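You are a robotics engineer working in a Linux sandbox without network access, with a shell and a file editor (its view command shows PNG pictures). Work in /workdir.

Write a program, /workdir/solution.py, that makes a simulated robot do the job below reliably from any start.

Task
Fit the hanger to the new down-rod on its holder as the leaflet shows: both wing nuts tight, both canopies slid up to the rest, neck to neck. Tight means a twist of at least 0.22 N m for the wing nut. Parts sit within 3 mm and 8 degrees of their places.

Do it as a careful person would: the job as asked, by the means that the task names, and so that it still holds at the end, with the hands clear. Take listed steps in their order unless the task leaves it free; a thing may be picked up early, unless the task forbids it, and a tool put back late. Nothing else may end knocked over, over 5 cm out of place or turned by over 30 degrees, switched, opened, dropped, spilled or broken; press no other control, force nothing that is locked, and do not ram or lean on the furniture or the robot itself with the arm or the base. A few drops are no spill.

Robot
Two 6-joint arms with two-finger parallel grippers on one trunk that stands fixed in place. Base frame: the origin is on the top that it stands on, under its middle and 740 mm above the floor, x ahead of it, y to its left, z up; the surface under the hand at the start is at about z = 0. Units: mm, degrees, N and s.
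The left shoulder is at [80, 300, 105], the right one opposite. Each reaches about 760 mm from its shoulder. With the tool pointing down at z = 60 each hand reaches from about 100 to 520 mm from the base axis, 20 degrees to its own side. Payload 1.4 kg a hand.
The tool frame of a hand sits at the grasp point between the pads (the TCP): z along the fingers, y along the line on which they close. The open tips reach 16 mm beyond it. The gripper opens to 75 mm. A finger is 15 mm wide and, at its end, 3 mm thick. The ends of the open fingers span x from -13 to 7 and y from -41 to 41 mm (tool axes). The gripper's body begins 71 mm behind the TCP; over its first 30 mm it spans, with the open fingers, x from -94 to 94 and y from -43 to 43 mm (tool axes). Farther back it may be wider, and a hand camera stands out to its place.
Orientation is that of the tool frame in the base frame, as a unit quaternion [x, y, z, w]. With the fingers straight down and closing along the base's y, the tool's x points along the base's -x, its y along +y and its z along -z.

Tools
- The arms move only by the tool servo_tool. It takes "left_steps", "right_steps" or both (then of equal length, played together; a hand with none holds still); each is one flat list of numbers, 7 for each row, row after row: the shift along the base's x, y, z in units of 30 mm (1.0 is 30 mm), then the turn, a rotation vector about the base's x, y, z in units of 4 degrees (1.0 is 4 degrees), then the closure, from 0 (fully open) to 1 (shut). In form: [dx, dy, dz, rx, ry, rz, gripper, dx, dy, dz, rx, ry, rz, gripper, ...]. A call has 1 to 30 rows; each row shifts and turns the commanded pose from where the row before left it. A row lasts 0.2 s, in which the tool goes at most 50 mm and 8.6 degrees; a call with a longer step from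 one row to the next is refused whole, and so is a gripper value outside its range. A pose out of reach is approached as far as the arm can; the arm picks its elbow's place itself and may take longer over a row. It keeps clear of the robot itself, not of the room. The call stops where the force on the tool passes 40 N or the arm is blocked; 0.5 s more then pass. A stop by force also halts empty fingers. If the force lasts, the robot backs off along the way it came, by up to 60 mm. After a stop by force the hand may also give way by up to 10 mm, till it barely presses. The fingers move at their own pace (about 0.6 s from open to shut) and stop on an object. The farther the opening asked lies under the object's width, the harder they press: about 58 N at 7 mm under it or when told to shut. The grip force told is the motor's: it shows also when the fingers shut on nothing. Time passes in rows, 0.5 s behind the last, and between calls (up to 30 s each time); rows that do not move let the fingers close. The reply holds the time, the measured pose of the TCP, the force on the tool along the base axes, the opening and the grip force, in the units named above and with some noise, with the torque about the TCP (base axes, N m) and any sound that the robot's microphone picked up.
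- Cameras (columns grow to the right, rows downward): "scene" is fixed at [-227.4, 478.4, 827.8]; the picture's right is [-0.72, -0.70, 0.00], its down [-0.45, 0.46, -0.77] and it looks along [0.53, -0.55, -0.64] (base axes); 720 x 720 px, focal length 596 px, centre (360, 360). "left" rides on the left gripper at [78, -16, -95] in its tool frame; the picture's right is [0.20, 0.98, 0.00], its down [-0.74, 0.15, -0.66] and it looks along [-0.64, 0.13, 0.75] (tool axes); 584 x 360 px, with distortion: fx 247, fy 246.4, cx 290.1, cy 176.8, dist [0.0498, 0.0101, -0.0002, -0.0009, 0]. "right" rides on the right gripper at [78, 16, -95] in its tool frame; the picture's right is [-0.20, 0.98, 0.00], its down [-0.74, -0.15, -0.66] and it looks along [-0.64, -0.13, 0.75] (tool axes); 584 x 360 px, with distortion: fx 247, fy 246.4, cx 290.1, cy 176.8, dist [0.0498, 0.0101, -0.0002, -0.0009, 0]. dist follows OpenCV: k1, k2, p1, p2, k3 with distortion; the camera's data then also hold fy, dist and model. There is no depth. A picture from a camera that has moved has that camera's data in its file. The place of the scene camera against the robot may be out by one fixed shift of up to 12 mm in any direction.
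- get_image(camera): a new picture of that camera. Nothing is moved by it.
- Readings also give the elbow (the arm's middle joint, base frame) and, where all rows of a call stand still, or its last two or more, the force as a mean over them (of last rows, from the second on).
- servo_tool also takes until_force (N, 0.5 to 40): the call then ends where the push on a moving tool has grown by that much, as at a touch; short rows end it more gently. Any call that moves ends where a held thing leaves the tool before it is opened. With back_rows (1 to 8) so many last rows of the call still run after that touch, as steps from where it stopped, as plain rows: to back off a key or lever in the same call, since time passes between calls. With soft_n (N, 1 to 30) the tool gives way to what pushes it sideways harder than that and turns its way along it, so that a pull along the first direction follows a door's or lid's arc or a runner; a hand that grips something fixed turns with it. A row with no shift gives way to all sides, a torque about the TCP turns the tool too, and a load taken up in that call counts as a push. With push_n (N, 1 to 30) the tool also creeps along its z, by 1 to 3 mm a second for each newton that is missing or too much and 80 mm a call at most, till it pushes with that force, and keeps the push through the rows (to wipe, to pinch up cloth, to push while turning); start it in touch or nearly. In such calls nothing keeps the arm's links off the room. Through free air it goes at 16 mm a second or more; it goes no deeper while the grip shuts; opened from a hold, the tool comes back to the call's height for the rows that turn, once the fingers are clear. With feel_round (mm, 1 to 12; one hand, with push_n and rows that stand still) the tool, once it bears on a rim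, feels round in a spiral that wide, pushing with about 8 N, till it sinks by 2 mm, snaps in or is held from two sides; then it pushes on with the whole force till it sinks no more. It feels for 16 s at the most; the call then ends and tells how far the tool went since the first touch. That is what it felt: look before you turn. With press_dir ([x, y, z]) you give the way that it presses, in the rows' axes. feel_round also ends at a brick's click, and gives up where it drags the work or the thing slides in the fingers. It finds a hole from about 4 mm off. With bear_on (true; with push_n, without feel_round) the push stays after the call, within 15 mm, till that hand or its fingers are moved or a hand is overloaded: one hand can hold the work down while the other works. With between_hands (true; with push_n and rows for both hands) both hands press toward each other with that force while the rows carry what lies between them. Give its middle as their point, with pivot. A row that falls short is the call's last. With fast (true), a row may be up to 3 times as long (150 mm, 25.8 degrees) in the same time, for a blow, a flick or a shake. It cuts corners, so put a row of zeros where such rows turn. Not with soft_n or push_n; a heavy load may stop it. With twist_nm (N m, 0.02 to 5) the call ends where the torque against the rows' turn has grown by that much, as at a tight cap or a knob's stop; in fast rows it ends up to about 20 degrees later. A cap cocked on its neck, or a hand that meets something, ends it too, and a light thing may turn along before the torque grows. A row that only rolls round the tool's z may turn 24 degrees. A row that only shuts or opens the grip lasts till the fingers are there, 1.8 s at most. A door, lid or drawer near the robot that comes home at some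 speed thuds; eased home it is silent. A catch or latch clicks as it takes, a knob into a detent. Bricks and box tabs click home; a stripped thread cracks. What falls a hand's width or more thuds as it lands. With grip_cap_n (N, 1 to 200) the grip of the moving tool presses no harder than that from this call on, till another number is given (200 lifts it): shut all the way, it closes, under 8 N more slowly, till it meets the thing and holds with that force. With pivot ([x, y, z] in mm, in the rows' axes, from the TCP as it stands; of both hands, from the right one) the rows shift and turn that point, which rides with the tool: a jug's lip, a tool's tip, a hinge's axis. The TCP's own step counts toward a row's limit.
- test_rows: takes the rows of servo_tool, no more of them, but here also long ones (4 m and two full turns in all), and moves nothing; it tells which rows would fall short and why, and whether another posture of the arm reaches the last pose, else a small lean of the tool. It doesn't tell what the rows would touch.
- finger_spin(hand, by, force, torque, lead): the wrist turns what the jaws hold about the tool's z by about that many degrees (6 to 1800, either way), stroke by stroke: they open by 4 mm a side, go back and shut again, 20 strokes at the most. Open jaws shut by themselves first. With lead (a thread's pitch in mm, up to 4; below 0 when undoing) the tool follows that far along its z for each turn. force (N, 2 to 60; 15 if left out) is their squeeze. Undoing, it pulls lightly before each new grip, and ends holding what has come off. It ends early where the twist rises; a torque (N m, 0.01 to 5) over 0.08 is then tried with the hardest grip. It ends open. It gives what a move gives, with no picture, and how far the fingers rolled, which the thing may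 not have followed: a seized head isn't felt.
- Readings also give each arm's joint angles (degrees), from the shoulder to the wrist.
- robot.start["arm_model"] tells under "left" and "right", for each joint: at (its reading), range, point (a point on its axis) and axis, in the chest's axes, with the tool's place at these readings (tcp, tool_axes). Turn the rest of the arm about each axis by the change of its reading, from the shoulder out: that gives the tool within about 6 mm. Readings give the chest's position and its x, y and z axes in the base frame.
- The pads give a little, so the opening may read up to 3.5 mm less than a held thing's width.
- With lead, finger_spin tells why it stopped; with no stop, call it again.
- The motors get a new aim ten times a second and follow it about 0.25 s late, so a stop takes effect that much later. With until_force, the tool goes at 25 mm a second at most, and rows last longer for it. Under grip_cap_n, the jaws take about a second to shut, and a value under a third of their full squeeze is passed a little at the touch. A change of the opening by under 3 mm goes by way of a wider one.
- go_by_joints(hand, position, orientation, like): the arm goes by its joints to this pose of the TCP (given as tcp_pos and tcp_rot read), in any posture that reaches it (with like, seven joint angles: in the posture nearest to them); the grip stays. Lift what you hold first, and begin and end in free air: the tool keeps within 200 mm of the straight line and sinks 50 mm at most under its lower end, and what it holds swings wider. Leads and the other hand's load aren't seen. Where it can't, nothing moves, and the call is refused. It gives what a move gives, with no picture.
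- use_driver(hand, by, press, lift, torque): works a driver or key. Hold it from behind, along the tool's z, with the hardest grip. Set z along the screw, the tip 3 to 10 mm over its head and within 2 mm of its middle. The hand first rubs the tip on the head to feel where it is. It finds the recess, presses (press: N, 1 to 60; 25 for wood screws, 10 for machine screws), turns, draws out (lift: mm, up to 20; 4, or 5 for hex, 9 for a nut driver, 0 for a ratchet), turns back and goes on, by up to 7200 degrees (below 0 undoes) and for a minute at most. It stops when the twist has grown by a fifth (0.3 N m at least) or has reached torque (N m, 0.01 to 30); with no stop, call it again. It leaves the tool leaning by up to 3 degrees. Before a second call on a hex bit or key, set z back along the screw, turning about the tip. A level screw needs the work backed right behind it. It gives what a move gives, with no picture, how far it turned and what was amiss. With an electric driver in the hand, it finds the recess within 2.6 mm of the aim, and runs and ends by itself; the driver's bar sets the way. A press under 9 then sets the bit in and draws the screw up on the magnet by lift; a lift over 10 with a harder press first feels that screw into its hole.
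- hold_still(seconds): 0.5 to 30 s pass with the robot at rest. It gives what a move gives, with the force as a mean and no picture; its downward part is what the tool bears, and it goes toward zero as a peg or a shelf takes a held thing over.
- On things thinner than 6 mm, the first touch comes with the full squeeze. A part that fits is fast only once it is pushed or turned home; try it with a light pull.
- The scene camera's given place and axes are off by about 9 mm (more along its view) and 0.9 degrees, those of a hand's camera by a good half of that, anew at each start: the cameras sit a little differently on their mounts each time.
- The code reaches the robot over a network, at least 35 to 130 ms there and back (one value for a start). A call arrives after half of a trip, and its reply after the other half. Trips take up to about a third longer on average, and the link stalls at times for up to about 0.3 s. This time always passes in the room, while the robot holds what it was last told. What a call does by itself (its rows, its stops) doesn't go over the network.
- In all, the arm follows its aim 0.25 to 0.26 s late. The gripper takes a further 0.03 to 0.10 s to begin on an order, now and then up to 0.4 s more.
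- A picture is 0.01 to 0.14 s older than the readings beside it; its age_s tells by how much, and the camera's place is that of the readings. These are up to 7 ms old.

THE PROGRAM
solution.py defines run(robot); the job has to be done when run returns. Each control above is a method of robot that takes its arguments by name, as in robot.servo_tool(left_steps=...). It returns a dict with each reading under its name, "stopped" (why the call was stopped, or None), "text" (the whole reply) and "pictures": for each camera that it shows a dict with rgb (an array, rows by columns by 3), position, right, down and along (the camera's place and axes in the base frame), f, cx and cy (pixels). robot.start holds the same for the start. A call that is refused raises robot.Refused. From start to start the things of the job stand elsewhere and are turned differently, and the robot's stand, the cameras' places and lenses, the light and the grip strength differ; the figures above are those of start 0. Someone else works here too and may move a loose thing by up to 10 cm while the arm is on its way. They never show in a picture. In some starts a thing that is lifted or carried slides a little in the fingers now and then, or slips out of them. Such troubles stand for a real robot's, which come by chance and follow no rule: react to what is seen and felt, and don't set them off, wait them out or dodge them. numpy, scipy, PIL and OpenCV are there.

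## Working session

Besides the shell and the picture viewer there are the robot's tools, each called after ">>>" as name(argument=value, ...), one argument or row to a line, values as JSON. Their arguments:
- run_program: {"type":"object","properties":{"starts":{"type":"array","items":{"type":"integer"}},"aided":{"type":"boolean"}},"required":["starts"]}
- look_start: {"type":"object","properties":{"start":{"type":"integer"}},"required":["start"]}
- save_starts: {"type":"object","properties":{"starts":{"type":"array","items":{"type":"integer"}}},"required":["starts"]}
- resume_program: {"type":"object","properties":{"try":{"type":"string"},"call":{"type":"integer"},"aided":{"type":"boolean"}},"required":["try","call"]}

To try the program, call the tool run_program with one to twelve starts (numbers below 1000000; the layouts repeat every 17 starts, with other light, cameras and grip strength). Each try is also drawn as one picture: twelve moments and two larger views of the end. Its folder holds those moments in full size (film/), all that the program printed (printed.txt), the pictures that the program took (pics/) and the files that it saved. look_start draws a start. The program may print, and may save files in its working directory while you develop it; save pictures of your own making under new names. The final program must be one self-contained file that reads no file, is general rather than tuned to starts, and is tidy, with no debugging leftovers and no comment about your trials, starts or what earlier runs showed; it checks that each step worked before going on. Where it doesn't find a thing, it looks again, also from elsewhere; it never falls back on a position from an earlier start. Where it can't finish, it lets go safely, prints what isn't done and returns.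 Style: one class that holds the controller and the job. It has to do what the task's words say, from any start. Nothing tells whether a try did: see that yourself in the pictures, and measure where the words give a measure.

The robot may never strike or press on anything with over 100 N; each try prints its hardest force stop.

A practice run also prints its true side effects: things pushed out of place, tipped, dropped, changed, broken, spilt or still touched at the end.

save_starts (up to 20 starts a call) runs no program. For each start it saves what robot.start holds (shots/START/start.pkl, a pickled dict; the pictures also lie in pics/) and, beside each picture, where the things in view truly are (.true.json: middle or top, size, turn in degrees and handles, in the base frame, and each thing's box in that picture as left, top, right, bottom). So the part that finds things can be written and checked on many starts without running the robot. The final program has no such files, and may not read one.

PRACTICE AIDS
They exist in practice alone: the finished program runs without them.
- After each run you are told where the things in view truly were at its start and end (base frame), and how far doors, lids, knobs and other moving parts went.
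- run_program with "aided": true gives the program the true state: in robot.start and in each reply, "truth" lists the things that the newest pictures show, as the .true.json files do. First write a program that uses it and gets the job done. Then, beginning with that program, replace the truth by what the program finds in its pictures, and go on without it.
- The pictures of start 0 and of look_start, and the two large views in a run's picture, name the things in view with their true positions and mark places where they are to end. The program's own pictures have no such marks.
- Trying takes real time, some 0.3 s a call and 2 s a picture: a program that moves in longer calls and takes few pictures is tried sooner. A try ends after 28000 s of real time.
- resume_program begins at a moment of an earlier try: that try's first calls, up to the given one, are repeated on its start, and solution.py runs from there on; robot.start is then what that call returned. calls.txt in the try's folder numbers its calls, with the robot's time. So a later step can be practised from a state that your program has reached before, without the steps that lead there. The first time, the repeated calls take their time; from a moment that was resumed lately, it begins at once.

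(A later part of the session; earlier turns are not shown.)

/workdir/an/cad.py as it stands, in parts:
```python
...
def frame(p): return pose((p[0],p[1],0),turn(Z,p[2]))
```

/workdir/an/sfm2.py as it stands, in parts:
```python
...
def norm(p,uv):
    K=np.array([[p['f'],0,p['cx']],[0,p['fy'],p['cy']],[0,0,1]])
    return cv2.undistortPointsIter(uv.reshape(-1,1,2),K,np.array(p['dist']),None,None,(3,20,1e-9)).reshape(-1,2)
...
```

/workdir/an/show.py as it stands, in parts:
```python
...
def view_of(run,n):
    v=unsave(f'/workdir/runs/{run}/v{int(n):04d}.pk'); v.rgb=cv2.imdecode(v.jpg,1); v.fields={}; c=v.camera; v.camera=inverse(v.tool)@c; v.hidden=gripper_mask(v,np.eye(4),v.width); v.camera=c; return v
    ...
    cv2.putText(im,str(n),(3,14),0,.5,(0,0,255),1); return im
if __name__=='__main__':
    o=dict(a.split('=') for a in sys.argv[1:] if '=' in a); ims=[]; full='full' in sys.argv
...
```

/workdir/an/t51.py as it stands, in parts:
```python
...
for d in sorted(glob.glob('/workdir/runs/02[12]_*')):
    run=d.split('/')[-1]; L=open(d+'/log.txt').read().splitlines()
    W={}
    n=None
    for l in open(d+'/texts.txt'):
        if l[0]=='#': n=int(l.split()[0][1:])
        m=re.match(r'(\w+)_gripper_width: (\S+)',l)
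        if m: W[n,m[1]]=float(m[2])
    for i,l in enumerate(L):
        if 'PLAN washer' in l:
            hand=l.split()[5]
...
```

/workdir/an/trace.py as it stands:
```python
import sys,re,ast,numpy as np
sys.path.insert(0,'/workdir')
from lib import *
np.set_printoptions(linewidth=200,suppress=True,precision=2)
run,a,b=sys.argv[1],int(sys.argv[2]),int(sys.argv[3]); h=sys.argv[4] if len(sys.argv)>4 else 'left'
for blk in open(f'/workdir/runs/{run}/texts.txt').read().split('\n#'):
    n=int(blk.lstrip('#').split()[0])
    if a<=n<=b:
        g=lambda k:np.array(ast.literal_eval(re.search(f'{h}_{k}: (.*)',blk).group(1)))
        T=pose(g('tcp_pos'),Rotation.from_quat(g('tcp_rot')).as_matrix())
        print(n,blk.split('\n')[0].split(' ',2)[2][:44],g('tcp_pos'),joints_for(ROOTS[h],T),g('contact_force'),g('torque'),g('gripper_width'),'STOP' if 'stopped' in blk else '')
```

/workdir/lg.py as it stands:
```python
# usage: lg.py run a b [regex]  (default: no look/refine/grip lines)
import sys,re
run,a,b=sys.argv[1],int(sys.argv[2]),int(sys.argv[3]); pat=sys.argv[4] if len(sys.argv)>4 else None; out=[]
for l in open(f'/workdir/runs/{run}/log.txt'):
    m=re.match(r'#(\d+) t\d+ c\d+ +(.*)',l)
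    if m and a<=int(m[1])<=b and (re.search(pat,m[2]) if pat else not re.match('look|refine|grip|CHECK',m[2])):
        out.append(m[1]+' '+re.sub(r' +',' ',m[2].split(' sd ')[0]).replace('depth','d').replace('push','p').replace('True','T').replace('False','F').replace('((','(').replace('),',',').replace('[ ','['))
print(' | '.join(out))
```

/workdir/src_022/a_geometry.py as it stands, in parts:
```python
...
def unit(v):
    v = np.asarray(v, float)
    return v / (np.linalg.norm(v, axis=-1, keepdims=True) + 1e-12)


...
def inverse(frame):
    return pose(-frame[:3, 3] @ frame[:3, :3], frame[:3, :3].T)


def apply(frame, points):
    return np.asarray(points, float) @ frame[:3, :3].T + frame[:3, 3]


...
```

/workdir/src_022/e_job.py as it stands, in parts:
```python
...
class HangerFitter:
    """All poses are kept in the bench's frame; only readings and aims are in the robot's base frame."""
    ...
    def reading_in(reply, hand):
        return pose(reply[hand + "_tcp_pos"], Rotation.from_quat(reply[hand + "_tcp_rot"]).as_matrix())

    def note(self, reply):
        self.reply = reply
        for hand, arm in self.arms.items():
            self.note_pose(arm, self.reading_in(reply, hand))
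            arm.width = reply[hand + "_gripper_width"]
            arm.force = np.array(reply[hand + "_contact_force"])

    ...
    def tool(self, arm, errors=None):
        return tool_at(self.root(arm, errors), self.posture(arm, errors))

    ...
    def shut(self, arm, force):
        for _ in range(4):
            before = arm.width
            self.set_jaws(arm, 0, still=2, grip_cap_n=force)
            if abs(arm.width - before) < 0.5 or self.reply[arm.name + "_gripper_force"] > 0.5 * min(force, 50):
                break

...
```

```bash
cd /workdir/an; cat > t52.py <<'E'
from show import *
import re,glob
np.set_printoptions(precision=1,suppress=True)
def replies(d):
    R={}
    for l in open(d+'/texts.txt'):
        if l[0]=='#': n=int(l.split()[0][1:]); R[n]={'call':l}
        m=re.match(r'([\w ]+): (\[.*\]|[-\d.]+)\s*$',l)
        if m: R[n][m[1]]=np.array(eval(m[2]))
    return R
if __name__=='__main__':
  for d in sorted(glob.glob('/workdir/runs/022_*')):
    run=d.split('/')[-1]; L=open(d+'/log.txt').read().splitlines(); R=replies(d)
    for i,l in enumerate(L):
        if 'PLAN washer' in l:
            hand=l.split()[5]; rest=[]
            for x in L[i+1:i+14]:
                if 'PLAN' in x or 'CHECK' in x: break
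                rest.append(x)
            r=[x for x in rest if 'refine washer True' in x]
            if len(r)<2: continue
            n=int(r[1].split()[0][1:]); pre=view_of(run,n)
            w=min((t for t in pre.things if t.kind is WASHER),key=lambda t:np.linalg.norm(t.frame[:3,3]-pre.tool[:3,3]))
            ax=unit(pre.tool[:3,0]*[1,1,0]); ay=np.cross(Z,ax)
            def tip(k):
                T=HangerFitter.reading_in(R[k],hand); return T
            T0=tip(n-1); out=[]
            for k in (n+1,n+2,n+3):
                if k not in R: continue
                T=tip(k); D=pre.tool@inverse(T0)@T
                p=apply(D,[-4.6,0,16])-w.frame[:3,3]
                out.append('(%4.1f %4.1f %4.1f F%3.0f %3.0f)'%(p@ax,p@ay,p[2],R[k][hand+'_contact_force']@ax,R[k][hand+'_contact_force'][2]))
            print(run[9:],n,hand[0],'tilt %3.0f'%np.degrees(np.arctan2(pre.tool[2,0],-pre.tool[2,2])),*out,'w',R[n+3][hand+'_gripper_width'],'reach %.0f'%np.linalg.norm(T0[:2,3]-ROOTS[hand][:2,3]),'x.out %.1f'%(ax[:2]@unit(T0[:2,3]-ROOTS[hand][:2,3])))
E
python t52.py
```

```text
511 280 l tilt  22 (-2.2 -0.7  3.4 F -3   2) (-1.8 -0.7  1.5 F -4   8) ( 4.5  1.3  5.1 F -0   0) w 1.4 reach 417 x.out -0.1
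511 310 l tilt  22 (-1.8 -1.9  2.7 F -1   2) (-1.2 -1.9  1.3 F -5   9) ( 3.7 -0.6  1.7 F -0   4) w 21.7 reach 419 x.out 0.4
511 335 l tilt  22 (-1.8 -1.1  3.0 F -1   4) (-1.1 -1.4  1.9 F -5  10) ( 3.9 -0.1  2.1 F -1   5) w 21.3 reach 356 x.out 0.1
512 459 r tilt  30 (-4.2 -0.4  3.0 F -2   7) (-3.4 -0.5  2.3 F -5   9) ( 1.1  0.3  2.6 F -3   1) w 0.3 reach 541 x.out 0.4
512 479 r tilt  30 (-3.1 -1.2  3.0 F -4   7) (-3.2 -1.1  2.7 F -4   5) ( 1.7  1.3  3.0 F -1   2) w 21.3 reach 551 x.out 0.4
512 498 r tilt  23 (-1.8  0.4  3.8 F -3   1) (-1.0  0.5  2.2 F -7  12) ( 3.5 -1.5  2.1 F  1   6) w 21.6 reach 369 x.out -0.1
512 516 r tilt  22 (-2.2  1.2  2.3 F -3   4) (-1.8  1.7  1.9 F -7  13) ( 2.7 -2.3  1.7 F -1   5) w 21.3 reach 366 x.out 0.4
512 534 r tilt  22 (-2.4  0.2  2.3 F -2   4) (-1.7  0.8  1.7 F -8  13) ( 3.3 -2.0  1.1 F -1   8) w 21.3 reach 366 x.out 0.4
512 552 r tilt  23 (-2.4  0.6  3.4 F -1   2) (-1.1  1.2  1.9 F -4  12) ( 1.9 -2.4  1.8 F -1   8) w 21.4 reach 363 x.out 0.4
512 572 r tilt  22 (-0.9  1.1  2.3 F -2   6) (-0.9  1.4  1.7 F -5  11) ( 1.6 -1.3  1.7 F -1   6) w 21.1 reach 363 x.out 0.4
512 590 r tilt  22 (-1.0  1.1  2.4 F -2   5) (-0.6  1.5  1.6 F -6  13) ( 2.7 -2.9  1.5 F -2   8) w 21.6 reach 363 x.out 0.4
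512 614 r tilt  -6 (-5.1 -0.5  4.2 F -1   1) (-5.7 -0.2 -0.9 F  9   0) (-6.8  1.8 -1.3 F -4   3) w 21.6 reach 447 x.out -1.0
513 306 l tilt  22 (-1.6  0.4  3.0 F -1   1) (-1.0  0.9  1.4 F -5  10) ( 4.1 -0.1  2.1 F -1   6) w 21.5 reach 357 x.out 0.3
513 331 l tilt  15 (-1.8 -0.6  3.0 F -2   1) (-1.8 -0.2  1.7 F -4  11) ( 3.8 -0.6  2.0 F -5   8) w 21.6 reach 298 x.out -0.5
513 352 l tilt  22 (-1.3 -1.4  2.2 F -1   4) (-0.7 -1.3  1.6 F -6  13) ( 2.2  1.6  1.5 F -3   7) w 21.7 reach 287 x.out 0.1
515 341 l tilt  22 (-1.9 -1.3  2.4 F -1   5) (-1.2 -0.8  1.5 F-10  15) ( 2.0  0.6  1.8 F -6  10) w 21.6 reach 282 x.out -0.2
515 366 l tilt  15 (-2.5  0.4  2.1 F  0   2) (-2.1 -0.0  1.1 F -5  10) ( 0.4  0.7  1.1 F -0   7) w 22.0 reach 358 x.out -0.2
517 308 r tilt  22 (-1.8 -0.2  2.6 F -2   5) (-1.1 -0.3  2.0 F -7   9) ( 6.0 -0.0  5.0 F -1   1) w 0.0 reach 387 x.out -0.1
517 334 r tilt  22 (-1.8 -1.7  2.2 F -1   3) (-1.1 -1.1  1.3 F -8  12) ( 3.7 -0.3  1.5 F  1   6) w 21.5 reach 344 x.out -0.2
517 353 r tilt  23 (-1.9  0.9  1.6 F -1   2) (-1.6  0.9  0.9 F -7  12) ( 2.4  0.2  1.0 F -0   5) w 21.5 reach 364 x.out 0.4
517 372 r tilt  23 (-1.2 -2.4  2.7 F -3   5) (-0.5 -2.9  1.6 F -5  10) ( 2.9 -1.6  1.6 F -1   6) w 21.6 reach 386 x.out 0.2
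517 391 r tilt  22 (-1.6  0.8  1.3 F -1   2) (-1.2 -0.2  0.4 F-12  19) ( 4.5 -2.1  0.4 F  1   3) w 21.4 reach 179 x.out 0.3
517 415 r tilt  22 (-2.4  0.3  1.6 F -1   2) (-2.0  0.5  0.8 F -7  10) ( 3.4 -0.2  0.9 F -1   6) w 21.4 reach 364 x.out 0.1
519 299 l tilt  15 (-2.4  0.9  2.6 F -1   1) (-1.9  0.7  0.2 F -4  10) (-0.7  1.3  0.4 F -3   6) w 21.6 reach 408 x.out 0.0
519 323 l tilt  15 (-2.1 -1.0  2.7 F  0   1) (-0.9 -0.4  1.0 F -4  10) ( 2.4  0.1  1.2 F  0   4) w 21.6 reach 333 x.out -0.2
520 293 r tilt  22 (-2.6  0.2  2.7 F -0   2) (-2.2  0.1 -2.8 F  0   2) (-2.0 -0.4 -3.3 F -4   4) w 27.6 reach 337 x.out -0.1
520 318 r tilt  22 (-1.5 -1.5  1.3 F -1   2) (-1.5  0.3 -2.9 F -0   2) ( 0.4  1.2 -2.0 F  1   2) w 23.2 reach 335 x.out -0.2
520 344 r tilt  23 (-1.8  0.2  2.5 F -1   1) (-1.2  0.4  1.2 F -5  12) ( 3.0  1.5  1.3 F  0   6) w 21.6 reach 324 x.out 0.4
522 311 l tilt  22 (-1.3  1.5  2.2 F -2   4) (-0.8  1.0  1.3 F -4  10) ( 3.5  0.4  1.6 F -2   7) w 21.6 reach 328 x.out -0.1
522 341 l tilt  30 (-2.6  1.9  2.0 F -3   6) (-2.0  2.1  1.7 F -7  11) ( 2.8  0.2  2.0 F -0   4) w 21.2 reach 375 x.out 0.4
523 392 l tilt  15 (-3.1  0.3  1.4 F -1   5) (-2.0  0.3  0.8 F -4   9) (-0.5 -0.3  0.8 F -2   6) w 21.4 reach 348 x.out 0.2
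523 416 l tilt  15 (-2.6  0.1  2.7 F -0   2) (-2.4 -0.2  0.3 F -4   9) (-0.8  1.0  0.5 F -2   7) w 21.7 reach 378 x.out 0.4
525 347 r tilt  22 (-1.8 -0.4  3.4 F -1   3) (-1.0 -0.9  1.7 F -4   9) ( 2.9  1.9  1.4 F -1   3) w 21.7 reach 484 x.out 0.3
525 371 r tilt  22 (-2.7  0.9  2.4 F -1   3) (-1.9  1.2  1.8 F -5   8) ( 1.7 -0.9  1.8 F -1   3) w 21.5 reach 510 x.out 0.3
526 314 l tilt  22 (-2.8 -0.5  1.5 F -1   2) (-2.4 -0.6  0.8 F -8  12) ( 3.2  1.2  0.9 F  0   4) w 21.5 reach 336 x.out 0.1
526 352 l tilt  22 (-3.1 -0.4  2.0 F  0   2) (-1.9 -0.5  0.6 F -5   9) ( 3.0 -0.5  0.8 F  1   3) w 21.5 reach 400 x.out 0.2
```

```bash
cd /workdir/an; cat > t53.py <<'E'
from t52 import *
rows=[]
for d in sorted(glob.glob('/workdir/runs/02[012]_*')):
    run=d.split('/')[-1]; L=open(d+'/log.txt').read().splitlines(); R=replies(d)
    for i,l in enumerate(L):
        if 'PLAN washer' in l or 'PLAN strap' in l:
            kind=WASHER if 'washer' in l else STRAP
            hand=l.split()[5]; rest=[]
            for x in L[i+1:i+14]:
                if 'PLAN' in x or 'CHECK' in x: break
                rest.append(x)
            r=[x for x in rest if 'refine '+kind.name+' True' in x]
            if len(r)<2: continue
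            n=int(r[1].split()[0][1:])
            try: pre=view_of(run,n)
            except Exception as e: continue
            w=min((t for t in pre.things if t.kind is kind),key=lambda t:np.linalg.norm(t.frame[:3,3]-pre.tool[:3,3]))
            if abs(w.frame[2,2])<.995 or n+3 not in R or 'grip_cap' not in R[n+3]['call']: continue
            floor=8 if w.frame[2,3]>5 else 0
            if w.frame[2,3]>12: continue
            T0=HangerFitter.reading_in(R[n-1],hand); ax=unit(pre.tool[:3,0]*[1,1,0])
            P=[apply(pre.tool@inverse(T0)@HangerFitter.reading_in(R[k],hand),[0,0,16]) for k in (n+2,n+3)]
            rows.append((np.degrees(np.arctan2(pre.tool[2,0],-pre.tool[2,2])),P[0][2]-w.frame[2,3]+(.8 if kind is WASHER else 1.3),R[n+2][hand+'_contact_force'][2],(P[1]-P[0])@ax,R[n+3][hand+'_gripper_width'],kind is WASHER))
rows=np.array(rows)
for k in (0,1):
  for t in TILTS:
    m=(abs(rows[:,0]-t)<3.7)&(rows[:,5]==k)
    if m.any():
        r=rows[m]; h=np.median(r[:,1]); print(['strap','washer'][k],t,m.sum(),'h(0,16) %.1f sd %.1f'%(h,r[:,1].std()),'corner x %.1f'%(-h/np.sin(np.radians(t)) if t else 0),'Fz %.0f'%np.median(r[:,2]),'slide %.1f'%np.median(r[:,3]),'w',np.sort(r[:,4])[[0,len(r)//2,-1]])
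E
python t53.py; cat ../runs/013*/log.txt | cut -c1-160 | grep -i "tilt\|width" | head -24
```

```text
strap -22.5 4 h(0,16) 2.6 sd 0.2 corner x 6.7 Fz 8 slide -0.4 w [24.5 24.7 24.7]
strap -15.0 3 h(0,16) 1.4 sd 0.4 corner x 5.4 Fz 4 slide -0.4 w [24.6 24.7 24.8]
strap 0.0 3 h(0,16) 0.7 sd 0.5 corner x 0.0 Fz 7 slide 0.1 w [24.7 24.7 25. ]
strap 7.5 6 h(0,16) 1.6 sd 0.3 corner x -12.1 Fz 12 slide 0.4 w [24.8 25.  25.1]
strap 15.0 18 h(0,16) 2.5 sd 0.5 corner x -9.8 Fz 15 slide 1.4 w [24.6 24.8 25. ]
strap 22.5 2 h(0,16) 2.6 sd 0.5 corner x -6.9 Fz 10 slide 1.1 w [24.6 25.1 25.1]
strap 30.0 2 h(0,16) 3.3 sd 0.3 corner x -6.5 Fz 8 slide 1.6 w [24.7 25.  25. ]
washer -22.5 1 h(0,16) 2.0 sd 0.0 corner x 5.3 Fz 2 slide -1.2 w [21.5 21.5 21.5]
washer 15.0 9 h(0,16) 2.8 sd 0.4 corner x -11.0 Fz 10 slide 1.6 w [21.4 21.7 22.4]
washer 22.5 30 h(0,16) 3.9 sd 0.6 corner x -10.3 Fz 11 slide 4.4 w [ 0.  21.5 21.7]
washer 30.0 6 h(0,16) 4.9 sd 0.7 corner x -9.9 Fz 10 slide 4.8 w [ 0.3 21.3 21.4]
```

```bash
cd /workdir; python lg.py 022_start512 128 285 | cut -c1-2500; echo; python lg.py 022_start516 0 2000 | cut -c1-3500; tail -5 runs/022_start516/log.txt | cut -c1-200
```

```text
128 PLAN bolt left 5.33 5.5 F 7.8 [0. 0. 1.] [0. -64. 55.5] 0 | 143 p 2.5 d 0.9 off 1.24 | 144 p 5.5 d 2.64 off 1.63 | 149 p 2.5 d -1.88 off 4.12 | 154 p 2.5 d 1.84 off 1.98 | 155 p 5.5 d 2.75 off 2.07 | 160 p 2.5 d -4.11 off 1.75 | 165 p 2.5 d -0.84 off 0.53 | 173 p 2.5 d 0.17 off 1.0 | 178 p 2.5 d -0.04 off 1.79 | 183 p 2.5 d 2.51 off 2.23 | 184 p 5.5 d 2.82 off 2.82 | 189 p 2.5 d 1.86 off 2.31 | 190 p 5.5 d 2.29 off 1.09 | 195 p 2.5 d 0.71 off 2.13 | 196 p 5.5 d 1.73 off 4.21 | 204 p 2.5 d 0.1 off 0.66 | 209 p 2.5 d 1.05 off 3.15 | 210 p 5.5 d 1.79 off 4.01 | 215 p 2.5 d 0.3 off 1.85 | 220 p 2.5 d 1.42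 off 0.68 | 221 p 5.5 d 2.44 off 1.32 | 222 TROUBLE Trouble the bolt does not go onto its place | 231 PLAN bolt right 0.58 5.5 F 7.8 [0. 0. 1.] [0. -64. 55.5] 0 | 246 p 2.5 d 1.49 off 1.08 | 247 p 5.5 d 2.96 off 2.56 | 252 p 2.5 d 2.1 off 1.28 | 253 p 5.5 d 2.75 off 3.27 | 258 p 2.5 d 2.45 off 2.25 | 259 p 5.5 d 3.14 off 2.24 | 264 p 2.5 d 2.17 off 2.17 | 265 p 5.5 d 2.57 off 2.43 | 270 p 2.5 d 0.52 off 0.56 | 278 p 2.5 d 2.29 off 1.62 | 279 p 5.5 d 4.18 off 0.63 | 280 try 5 d 3.69 off 0.64 | 281 down 6.5 4.11 0.76 | 282 home 5.5 3.83 0.68 | 285 PLAN strap right 0.88 36.5 F 26.0 [0. 0. 1.] [0. -32. 41.5] 0

13 mount left 0.67 0.81 [72.74 -17.59 -94.2 ] | 13 mount right 0.78 0.56 [81.73 17.2 -96.35] | 88 found canopy [6.72 -283.08 25.98] 0.79 F | 88 found canopy [-349.63 -321.6 26.56] 0.77 F | 88 doubtful rod [-106.51 -502.71 9.44] 0.97 0.69 F | 96 found rod [-106.71 -502.61 9.58] 0.99 T | 96 found strap [-173.19 -5.43 1.3 ] 0.95 F | 96 doubtful strap [-145.91 -207.75 8.75] 0.97 0.65 T | 100 found strap [-145.53 -207.82 8.66] 0.96 T | 100 found reel [-51.21 22.08 8.57] 0.87 F | 100 found washer [-64.78 192.66 8.83] 0.98 F | 100 doubtful washer [-122.9 195.2 13.37] 0.9 0.5 T | 105 found washer [-122.38 195.37 12.85] 0.9 T | 105 found bolt [-56.13 -143.8 5.19] 0.6 F | 105 found bolt [-9.83 273.54 21.07] 0.65 F | 105 found wing nut [-234.04 283.68 8.74] 0.89 F | 105 doubtful wing nut [25.82 -106.41 16.47] 0.89 0.46 T | 109 found wing nut [26.01 -106.52 16.11] 0.9 T | 109 found bush [-257.77 156.29 9.17] 0.82 F | 109 stand [4.38 -1.56 -0.18] | 109 PLAN bolt left 0.44 5.5 F 7.8 [0. 0. 1.] [0. 0. 55.5] 0 | 123 p 2.5 d 1.86 off 0.87 | 124 p 5.5 d 4.71 off 0.35 | 125 try 0 d 5.19 off 0.52 | 126 down 6.5 5.86 0.39 | 127 home 5.5 5.74 0.33 | 130 PLAN bolt left 1.76 5.5 F 7.8 [0. 0.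 1.] [0. -64. 55.5] 0 | 145 p 2.5 d -0.61 off 0.63 | 150 p 2.5 d -1.47 off 0.91 | 155 p 2.5 d -1.91 off 1.93 | 160 p 2.5 d 2.01 off 0.59 | 161 p 5.5 d 2.97 off 0.22 | 166 p 2.5 d -0.68 off 0.92 | 174 p 2.5 d -1.65 off 2.25 | 179 p 2.5 d -1.4 off 1.25 | 184 p 2.5 d -2.0 off 3.51 | 189 p 2.5 d 0.12 off 0.81 | 194 p 2.5 d -1.44 off 2.07 | 202 p 2.5 d -0.93 off 1.55 | 207 p 2.5 d -1.76 off 2.95 | 212 p 2.5 d -0.48 off 0.85 | 217 p 2.5 d 2.56 off 0.25 | 218 p 5.5 d 2.83 off 0.62 | 219 TROUBLE Trouble the bolt does not go onto its place | 222 TROUBLE Trouble there is no room to put the bolt down | 225 TROUBLE Trouble there is no room to put the bolt down | 228 TROUBLE Trouble there is no room to put the bolt down | 231 TROUBLE Trouble there is no room to put the bolt down | 234 TROUBLE Trouble there is no room to put the bolt down | 237 TROUBLE Trouble there is no room to put the bolt down | 240 TROUBLE Trouble there is no room to put the bolt down | 243 TROUBLE Trouble there is no room to put the bolt down | 251 END
#242 t498 c135   grip True [((0.7), 18)] [ 0.03 -0.01  0.02  0.01  0.11  0.09] sd [0.47 0.24 0.53 0.77 1.23 1.07]
#243 t500 c135 TROUBLE Trouble there is no room to put the bolt down
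#245 t501 c135 look l 1 0.79 405 0.68
#245 t501 c136   grip True [((0.68), 18)] [-0.03  0.01 -0.01 -0.02 -0.04 -0.1 ] sd [0.47 0.23 0.52 0.77 1.22 1.06]
#251 t516 c136 END
```

```bash
cd /workdir/an; python show.py 022_start516 142 159 216 022_start512 142 153 245 251 277 280 both r=26 s=300 c=6
```

```text
(no output)
```

View /workdir/tmp/a.png

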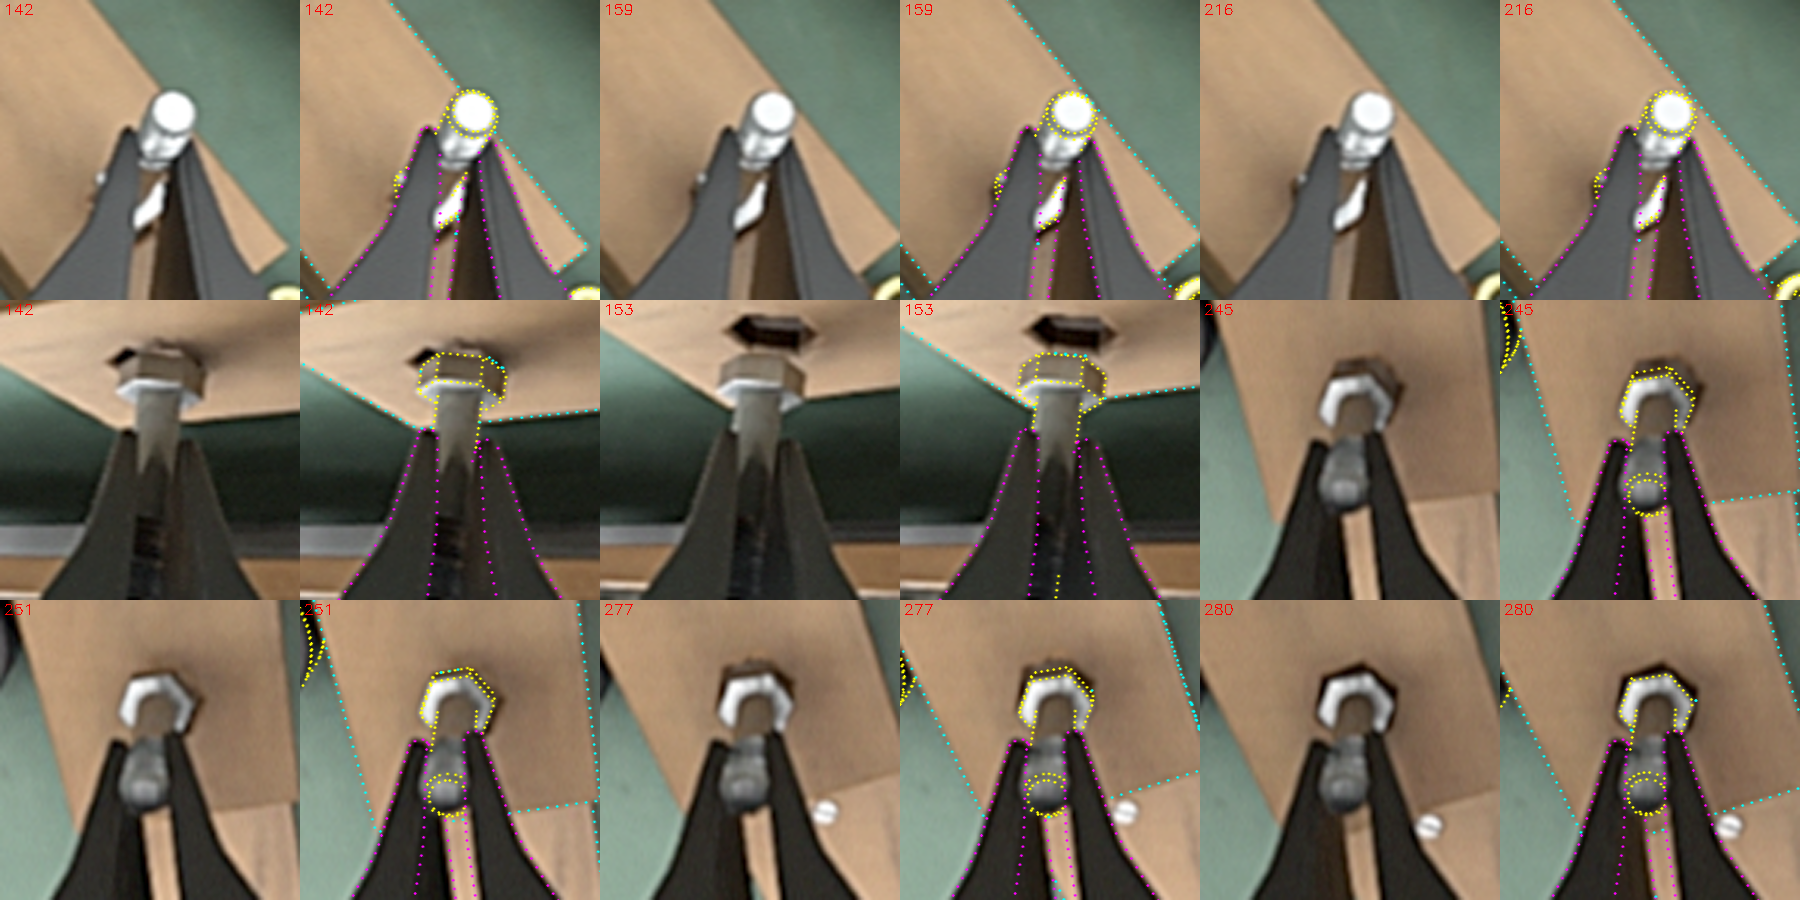

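```bash
cd /workdir; grep -h -B400 "CHECKPOINT the lower strap" runs/022_start5*/log.txt | grep " home " | awk '{printf "%s ", $6}'; echo; python lg.py 022_start517 765 2000 | cut -c1-3000; echo; python lg.py 022_start520 715 2000 | cut -c1-5000
```

```text
5.76 5.12 5.17 3.83 5.0 5.17 5.2 5.96 5.62 5.1 5.8 4.51 5.49 4.62 5.84 6.91 6.52 5.49 5.1 5.47 5.27 6.66 
775 PLAN canopy right 1.95 95.9 F 27.0 [0. 0. 1.] [0. -246.6 52.5] 0 | 791 p 2.5 d 2.07 off 0.1 | 792 p 5.5 d 6.05 off 0.31 | 793 try 0 d 5.87 off 0.06 | 794 down 13.5 14.0 0.13 | 795 down 21.5 22.48 0.37 | 796 down 29.5 30.27 0.73 | 797 down 37.5 38.78 0.63 | 798 down 45.5 46.57 0.93 | 799 down 53.5 54.33 0.79 | 800 down 61.5 62.69 0.7 | 801 down 69.5 69.82 0.79 | 802 down 77.5 77.46 0.83 | 803 down 85.5 85.68 0.68 | 804 down 93.5 93.96 0.87 | 805 down 96.9 96.54 0.49 | 806 home 95.9 95.95 0.17 | 809 PLAN canopy right 6.95 0.0 F 3.0 [0. 0. 1.] [-280. -360. 26.07] 0 | 824 PLAN canopy right 6.1 34.0 F 27.0 [0. 0. 1.] [0. -341.4 52.5] 0 | 840 p 2.5 d 1.56 off 1.05 | 841 p 5.5 d 3.23 off 1.73 | 846 p 2.5 d 1.71 off 2.24 | 847 p 5.5 d 5.09 off 1.0 | 848 try 1 d 5.1 off 0.99 | 849 down 13.5 12.85 0.78 | 850 down 21.5 21.0 1.12 | 851 down 29.5 28.51 0.86 | 852 down 35.0 33.99 0.83 | 853 home 34.0 33.99 0.8 | 856 TROUBLE Trouble the canopy cannot be reached on the rod | 856 TROUBLE Trouble the canopy cannot be reached on the rod | 856 TROUBLE Trouble the canopy cannot be reached on the rod | 856 TROUBLE Trouble the canopy cannot be reached on the rod | 857 END

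731 PLAN canopy right 1.37 95.9 F 27.0 [0. 0. 1.] [0. -246.6 52.5] 0 | 748 p 2.5 d 2.58 off 0.77 | 749 p 5.5 d 6.86 off 1.22 | 750 try 0 d 7.42 off 1.34 | 751 down 13.5 13.65 0.76 | 752 down 21.5 21.91 0.64 | 753 down 29.5 29.96 0.63 | 754 down 37.5 38.12 0.64 | 755 down 45.5 46.39 0.39 | 756 down 53.5 53.9 0.35 | 757 down 61.5 61.69 0.76 | 758 down 69.5 69.92 0.62 | 759 down 77.5 78.07 0.83 | 760 down 85.5 85.17 0.45 | 761 down 93.5 94.52 0.42 | 762 down 96.9 95.69 0.36 | 763 home 95.9 96.43 1.31 | 766 PLAN canopy right 7.77 0.0 F 3.0 [0. 0. 1.] [-280. -420. 26.07] 0 | 781 PLAN canopy right 7.29 34.0 F 27.0 [0. 0. 1.] [0. -341.4 52.5] 0 | 797 p 2.5 d 0.67 off 3.26 | 798 p 5.5 d 1.0 off 3.35 | 803 p 2.5 d 0.74 off 3.2 | 804 p 5.5 d 0.84 off 3.2 | 809 p 2.5 d -8.85 off 2.95 | 814 p 2.5 d 0.25 off 3.31 | 819 p 2.5 d 0.82 off 2.89 | 820 p 5.5 d 0.87 off 2.63 | 825 p 2.5 d 0.45 off 3.04 | 830 p 2.5 d 0.69 off 2.98 | 831 p 5.5 d 0.91 off 3.24 | 836 p 2.5 d 0.84 off 2.58 | 837 p 5.5 d 0.84 off 2.57 | 842 p 2.5 d 0.79 off 3.99 | 843 p 5.5 d 0.98 off 4.29 | 848 p 2.5 d -8.56 off 3.52 | 853 p 2.5 d 0.95 off 3.49 | 854 p 5.5 d 0.98 off 3.04 | 859 p 2.5 d 0.95 off 3.29 | 860 p 5.5 d 0.65 off 3.1 | 865 p 2.5 d 0.7 off 2.8 | 866 p 5.5 d 0.87 off 3.71 | 871 p 2.5 d -8.77 off 3.83 | 873 TROUBLE Trouble the canopy does not go onto its place | 883 PLAN canopy right 7.6 34.0 F 27.0 [0. 0. 1.] [0. -341.4 52.5] 0 | 898 p 2.5 d 0.84 off 2.98 | 899 p 5.5 d 0.78 off 2.39 | 904 p 2.5 d 0.47 off 3.0 | 909 p 2.5 d 0.66 off 2.86 | 910 p 5.5 d 0.77 off 2.95 | 915 p 2.5 d 0.71 off 3.15 | 916 p 5.5 d 0.88 off 3.26 | 921 p 2.5 d 0.54 off 2.57 | 926 p 2.5 d -0.1 off 2.51 | 931 p 2.5 d 0.75 off 2.96 | 932 p 5.5 d 1.1 off 2.76 | 937 p 2.5 d 0.78 off 2.84 | 938 p 5.5 d 0.84 off 2.38 | 943 p 2.5 d 0.73 off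 3.49 | 944 p 5.5 d 0.98 off 3.92 | 949 p 2.5 d 0.67 off 1.94 | 950 p 5.5 d 0.8 off 1.77 | 955 p 2.5 d 0.62 off 3.41 | 956 p 5.5 d 0.87 off 3.15 | 961 p 2.5 d 0.77 off 2.58 | 962 p 5.5 d 1.15 off 2.83 | 967 p 2.5 d 0.32 off 2.73 | 972 p 2.5 d 0.52 off 2.47 | 974 TROUBLE Trouble the canopy does not go onto its place | 984 PLAN canopy right 7.57 34.0 F 27.0 [0. 0. 1.] [0. -341.4 52.5] 0 | 999 p 2.5 d 0.49 off 2.58 | 1004 p 2.5 d 0.59 off 2.37 | 1009 p 2.5 d 0.65 off 2.47 | 1010 p 5.5 d 0.9 off 2.32 | 1015 p 2.5 d 0.52 off 2.76 | 1020 p 2.5 d 0.57 off 2.23 | 1025 p 2.5 d 0.79 off 2.47 | 1026 p 5.5 d 1.17 off 2.5 | 1031 p 2.5 d 0.65 off 2.58 | 1032 p 5.5 d 1.03 off 2.13 | 1037 p 2.5 d 0.76 off 2.62 | 1038 p 5.5 d 1.23 off 2.56 | 1043 p 2.5 d 0.58 off 3.48 | 1048 p 2.5 d 0.67 off 2.7 | 1049 p 5.5 d 0.71 off 2.26 | 1054 p 2.5 d 0.74 off 2.49 | 1055 p 5.5 d 0.99 off 2.96 | 1060 p 2.5 d 0.68 off 2.49 | 1061 p 5.5 d 0.74 off 2.58 | 1066 p 2.5 d 0.16 off 3.16 | 1071 p 2.5 d 0.88 off 1.84 | 1072 p 5.5 d 1.04 off 2.17 | 1074 TROUBLE Trouble the canopy does not go onto its place | 1081 TROUBLE Trouble the hand was stopped | 1092 found canopy [-168.58 -459.14 25.76] 0.81 F | 1092 PLAN canopy right 7.51 34.0 F 27.0 [0. 0. 1.] [0. -341.4 52.5] 0 | 1107 p 2.5 d 0.23 off 4.99 | 1112 p 2.5 d 0.64 off 2.52 | 1113 p 5.5 d 1.3 off 2.94 | 1118 p 2.5 d 0.8 off 2.2 | 1119 p 5.5 d 1.05 off 2.34 | 1124 p 2.5 d 0.64 off 3.38 | 1125 p 5.5 d 0.94 off 2.9 | 1130 p 2.5 d 0.82 off 2.51 | 1131 p 5.5 d 0.99 off 1.99 | 1136 p 2.5 d 0.92 off 2.63 | 1137 p 5.5 d 0.8 off 2.86 | 1142 p 2.5 d 0.5 off 2.2 | 1147 p 2.5 d 0.65 off 2.37 | 1148 p 5.5 d 0.92 off 1.66 | 1153 p 2.5 d 0.76 off 3.15 | 1154 p 5.5 d 0.78 off 4.51 | 1159 p 2.5 d 0.6 off 1.99 | 1160 p 5.5 d 0.88 off 2.08 | 1165 p 2.5 d 0.37 off 2.77 | 1170 p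 2.5 d 0.85 off 2.26 | 1171 p 5.5 d 1.23 off 2.15 | 1176 p 2.5 d 0.88 off 2.93 | 1177 p 5.5 d 1.27 off 2.56 | 1182 p 2.5 d 0.66 off 1.98 | 1183 p 5.5 d 1.32 off 2.62 | 1185 TROUBLE Trouble the canopy does not go onto its place | 1195 PLAN canopy right 7.41 34.0 F 27.0 [0. 0. 1.] [0. -341.4 52.5] 0 | 1210 p 2.5 d 0.51 off 2.76 | 1215 p 2.5 d 0.82 off 2.04 | 1216 p 5.5 d 0.75 off 2.46 | 1221 p 2.5 d 0.89 off 2.19 | 1222 p 5.5 d 1.21 off 2.46 | 1227 p 2.5 d 0.7 off 2.46 | 1228 p 5.5 d 1.01 off 2.86 | 1233 p 2.5 d 0.58 off 2.12 | 1238 p 2.5 d 0.75 off 2.24 | 1239 p 5.5 d 1.01 off 3.11 | 1244 p 2.5 d 0.51 off 2.16 | 1249 p 2.5 d 0.89 off 2.54 | 1250 p 5.5 d 1.0 off 1.9 | 1255 p 2.5 d 0.8 off 3.5 | 1256 p 5.5 d 1.02 off 3.94 | 1261 p 2.5 d 0.58 off 1.97 | 1266 p 2.5 d 0.85 off 2.9 | 1267 p 5.5 d 1.05 off 3.06 | 1272 p 2.5 d 0.96 off 2.24 | 1273 p 5.5 d 1.31 off 2.13 | 1278 p 2.5 d 0.86 off 2.82 | 1279 p 5.5 d 1.17 off 3.34 | 1284 p 2.5 d 0.87 off 1.87 | 1285 p 5.5 d 1.14 off 2.32 | 1287 TROUBLE Trouble the canopy does not go onto its place | 1298 END
```

```bash
cd /workdir/an; python trace.py 022_start520 792 810 right | cut -c1-200; python show.py 022_start520 794 796 022_start517 839 853 full s=700
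```

```text
792 {'right_steps': 30} [ 409.  -607.8   48.5] [ -53.82   23.89  138.81  -45.57  -49.3  -112.98] [-0.8 -0.4  2.8] [0.04 0.   0.05] 26.8 
793 {'right_steps': 1} [ 409.  -607.7   48.4] [ -53.8    23.9   138.83  -45.61  -49.29 -112.97] [-0.7 -0.1  3.3] [0.01 0.03 0.06] 26.8 
795 {'right_steps': 6} [ 408.1 -596.5   49.5] [ -52.63   22.77  141.61  -48.4   -47.99 -112.64] [ 1.2 -3.6 -2.9] [0.02 0.03 0.05] 26.8 
797 {'right_steps': 7} [ 407.6 -589.4   49.2] [ -51.79   22.42  143.44  -50.93  -47.06 -111.45] [ 1.1 -3.1 -1.5] [0.07 0.05 0.03] 26.8 
798 {'right_steps': 5} [ 407.2 -589.    49.3] [ -51.56   22.1   143.74  -50.93  -46.32 -111.43] [ 1.5 -4.6 -3.2] [ 0.02 -0.02  0.05] 26.8 
799 {'right_steps': 7} [ 406.4 -605.3   51.4] [ -53.45   23.41  140.79  -49.05  -47.92 -112.32] [-1.   3.2  2.2] [-0.04  0.01 -0.04] 26.8 
801 {'right_steps': 5} [ 408.8 -594.2   49. ] [ -52.24   22.64  141.98  -48.84  -47.6  -111.8 ] [ 1.6 -2.7 -3.4] [-0.07 -0.06  0.06] 26.8 
803 {'right_steps': 6} [ 407.7 -589.3   49.2] [ -51.69   22.15  143.39  -50.36  -46.8  -111.37] [ 1.9 -3.6 -3.5] [0.12 0.02 0.03] 26.8 
804 {'right_steps': 5} [ 406.2 -589.2   48.9] [ -51.7    21.9   143.77  -50.46  -46.39 -111.28] [ 1.7 -3.5  0.4] [0.08 0.03 0.03] 26.8 
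805 {'right_steps': 7} [ 404.7 -606.5   50.7] [ -53.77   23.36  140.75  -48.66  -48.09 -112.29] [-0.9  3.9  1.9] [-0.05 -0.02 -0.06] 26.8 
807 {'right_steps': 5} [ 407.9 -599.6   48.3] [ -52.49   22.99  141.49  -48.7   -46.8  -112.01] [-0.2 -4.7 -3.5] [ 0.   -0.04  0.08] 26.8 
809 {'right_steps': 9} [ 405.6 -598.5   48.6] [ -51.81   22.44  143.    -50.76  -44.33 -110.73] [ 1.9 -7.3 -4.5] [ 0.    0.05 -0.1 ] 26.8 
810 {'right_steps': 7} [ 403.8 -613.8   49.4] [ -53.7    23.56  140.2   -48.41  -45.92 -111.57] [-1.2  4.2  1.3] [-0.02 -0.03 -0.06] 26.8 
```

View /workdir/tmp/a.png

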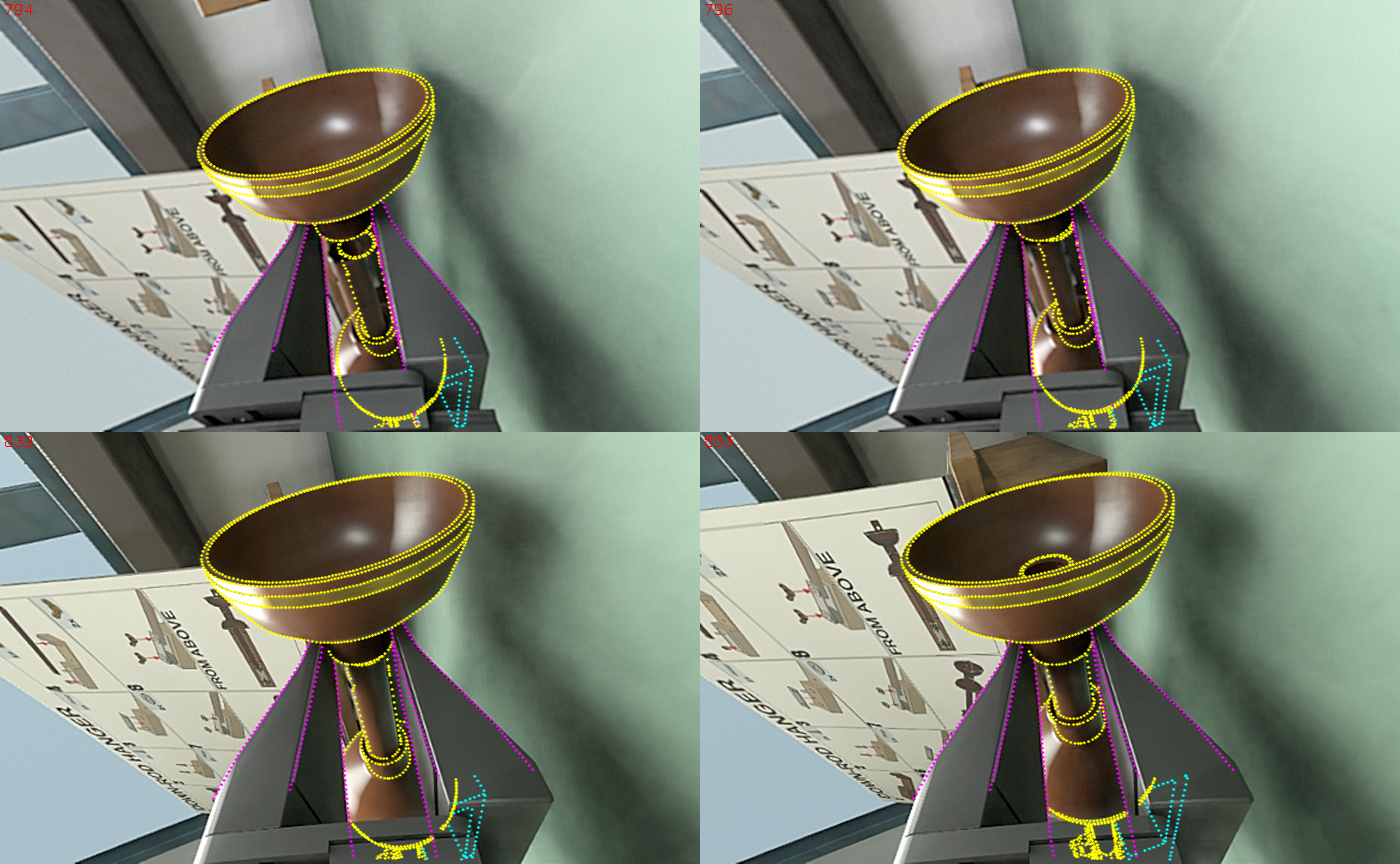

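```bash
cd /workdir/an; python - <<'E'
import json
for run,a,b in (('022_start520',789,830),('022_start517',830,850)):
  for l in open(f'/workdir/runs/{run}/sag.txt'):
    r=json.loads(l)
    if a<=r[0]<=b: print(r[0],r[2],'miss',r[3],'j',[round(x,2) for x in r[4]],[int(x) for x in r[6]])
E
python ../lg.py 022_start520 794 808 . | cut -c1-2200; grep -n "JOINT_LOW\|JOINT_HIGH" ../src/a_geometry.py | head -3; awk '/^#797 /,/^#798 /' ../runs/022_start520/texts.txt | grep -v "^left\|chest" | cut -c1-250
```

```text
790 canopy miss [0.69, 0.41, 2.02, -0.13, 0.12, 0.16] j [0.2, -0.22, -0.1, 0.32, 0.17, 0.06] [1, -1, -1, 1, 0, 0]
793 canopy miss [0.6, -0.04, 1.52, -0.27, -0.0, 0.02] j [0.1, -0.24, -0.07, 0.21, 0.14, -0.16] [1, 1, 1, -1, 1, 1]
795 canopy miss [0.25, -1.96, 3.53, -1.02, -0.28, 0.25] j [-0.23, -0.21, -0.31, 0.17, -0.26, -0.85] [1, -1, 1, -1, 1, 1]
799 canopy miss [0.32, -0.84, 1.9, -0.25, -0.38, 0.04] j [-0.09, 0.04, -0.07, -0.49, -0.18, 0.13] [-1, 1, -1, 1, -1, -1]
801 canopy miss [1.01, 0.38, 2.99, -0.45, -0.29, 0.05] j [0.17, -0.33, 0.06, -0.28, 0.13, 0.01] [1, -1, 1, 1, 1, 1]
805 canopy miss [-0.42, -2.05, 1.6, -0.32, -0.41, -0.02] j [-0.29, 0.19, -0.16, -0.55, -0.31, 0.01] [-1, 1, -1, 1, -1, -1]
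807 canopy miss [-0.95, -5.07, 2.4, -0.87, -0.0, -0.87] j [-0.25, -0.11, -0.31, -0.05, 0.79, -0.3] [1, -1, 1, 0, 1, 1]
810 canopy miss [-0.64, -0.85, 0.6, 0.15, -0.08, 0.03] j [-0.22, -0.08, -0.12, 0.24, -0.29, 0.05] [-1, 1, -1, 1, -1, -1]
812 canopy miss [0.12, -0.54, 3.73, -0.68, -0.57, 0.19] j [-0.13, -0.21, 0.07, -0.62, -0.31, -0.16] [1, -1, 1, -1, -1, -1]
815 canopy miss [-0.1, -0.29, 0.41, 0.11, -0.03, 0.09] j [-0.1, -0.06, -0.12, 0.26, -0.21, -0.01] [-1, 1, -1, 1, -1, -1]
817 canopy miss [-1.5, -4.94, 2.95, -1.03, -0.3, -0.97] j [-0.29, -0.03, -0.02, -0.89, 0.79, -0.09] [1, 1, 1, -1, 1, 1]
821 canopy miss [0.5, 0.63, -0.3, 0.52, 0.14, 0.09] j [0.07, -0.14, -0.15, 0.61, -0.1, 0.25] [-1, 1, -1, 1, -1, -1]
823 canopy miss [0.26, -1.22, 1.91, -0.3, -0.17, -0.13] j [-0.04, -0.13, -0.12, -0.1, 0.11, 0.0] [1, -1, 1, -1, 1, 1]
826 canopy miss [0.01, 0.41, -0.49, 0.14, -0.02, 0.32] j [-0.11, 0.1, -0.1, 0.2, -0.43, -0.14] [-1, 1, -1, 1, -1, -1]
828 canopy miss [0.39, -2.98, 3.06, -0.93, -0.4, -0.35] j [-0.09, 0.06, -0.18, -0.74, 0.35, -0.16] [1, -1, 1, -1, 1, 1]
833 canopy miss [0.38, 0.4, -0.16, -0.04, 0.01, -0.0] j [0.06, -0.11, 0.2, -0.16, 0.0, 0.07] [1, -1, -1, 1, 0, 0]
836 canopy miss [0.33, -0.49, 2.28, -0.07, -0.05, -0.08] j [0.03, -0.3, -0.13, 0.29, 0.1, 0.07] [1, 1, 1, -1, 1, 1]
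838 canopy miss [0.53, -0.33, 0.69, -0.03, 0.06, 0.1] j [0.01, -0.07, -0.25, 0.46, -0.06, -0.17] [1, -1, 1, -1, 1, 1]
842 canopy miss [0.1, -2.35, 3.52, -0.57, -0.16, -0.26] j [-0.08, -0.25, -0.32, 0.17, 0.23, -0.21] [-1, 1, -1, 1, -1, -1]
844 canopy miss [0.22, -1.03, 0.69, -0.21, 0.05, -0.26] j [0.04, -0.06, -0.1, 0.08, 0.35, -0.07] [1, -1, 1, -1, -1, 1]
794 look r 0 0.0 0 1.04 | 794 grip T [(0.68, 457, (0.68, 455)] [-0.02 -0.01 -0.17 -0. -0.23 0.16] | 794 refine rod F 0.14 17 [-0.28 0.14 0.07 0.03 -0.01 -0.06] [0.42 -199.55 52.39] | 796 look r 0 0.0 0 1.04 | 796 grip T [(0.69, 455)] [-0.06 0.03 0.06 -0. -0.03 -0. ] | 797 p 2.5 d 0.67 off 3.26 | 798 p 5.5 d 1.0 off 3.35 | 800 look r 0 0.0 0 1.05 | 800 grip T [(0.69, 457)] [0.02 0. 0.02 0. 0.02 0.01] | 800 refine rod F 0.2 14 [-0.04 0. 0.13 -0.02 -0.02 -0.02] [0.42 -199.55 52.39] | 802 look r 0 0.0 0 1.05 | 802 grip T [(0.68, 455)] [-0.01 0.02 0.04 0. 0.02 0. ] | 803 p 2.5 d 0.74 off 3.2 | 804 p 5.5 d 0.84 off 3.2 | 806 look r 0 0.0 0 1.05 | 806 grip T [(0.68, 458)] [0.05 0.02 -0.09 -0. -0.02 0.01] | 806 refine rod F 0.13 13 [-0.11 0.05 0.03 -0. -0. -0.03] [0.42 -199.55 52.39] | 808 look r 0 0.0 0 1.06 | 808 grip T [(0.67, 457)] [-0.01 0.01 0.01 -0. -0. 0.01]
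104:JOINT_LOW = np.array([-148.0, -88.0, 30.0, -88.0, -88.0, -118.0])
105:JOINT_HIGH = np.array([148.0, 118.0, 175.0, 88.0, 88.0, 118.0])
151:    return np.minimum(joints - JOINT_LOW, JOINT_HIGH - joints).min(-1)
#797 servo_tool {'right_steps': 7}
time_s: 1619.9
right_tcp_pos: [407.6, -589.4, 49.2]
right_tcp_rot: [0.571, -0.564, 0.439, -0.405]
right_contact_force: [1.1, -3.1, -1.5]
right_mean force: [1.69, -3.77, -2.47]
right_torque: [0.07, 0.05, 0.03]
right_gripper_width: 26.8
right_gripper_force: 55.4
right_joint angles: [-51.7, 22.4, 0.0, 143.4, -50.9, 43.0, -111.4]
right_elbow: [134.7, -396.1, 348.3]
right joints allow a turn about the tool's z of: [230.0, 0.0]
#798 servo_tool {'right_steps': 5}
```

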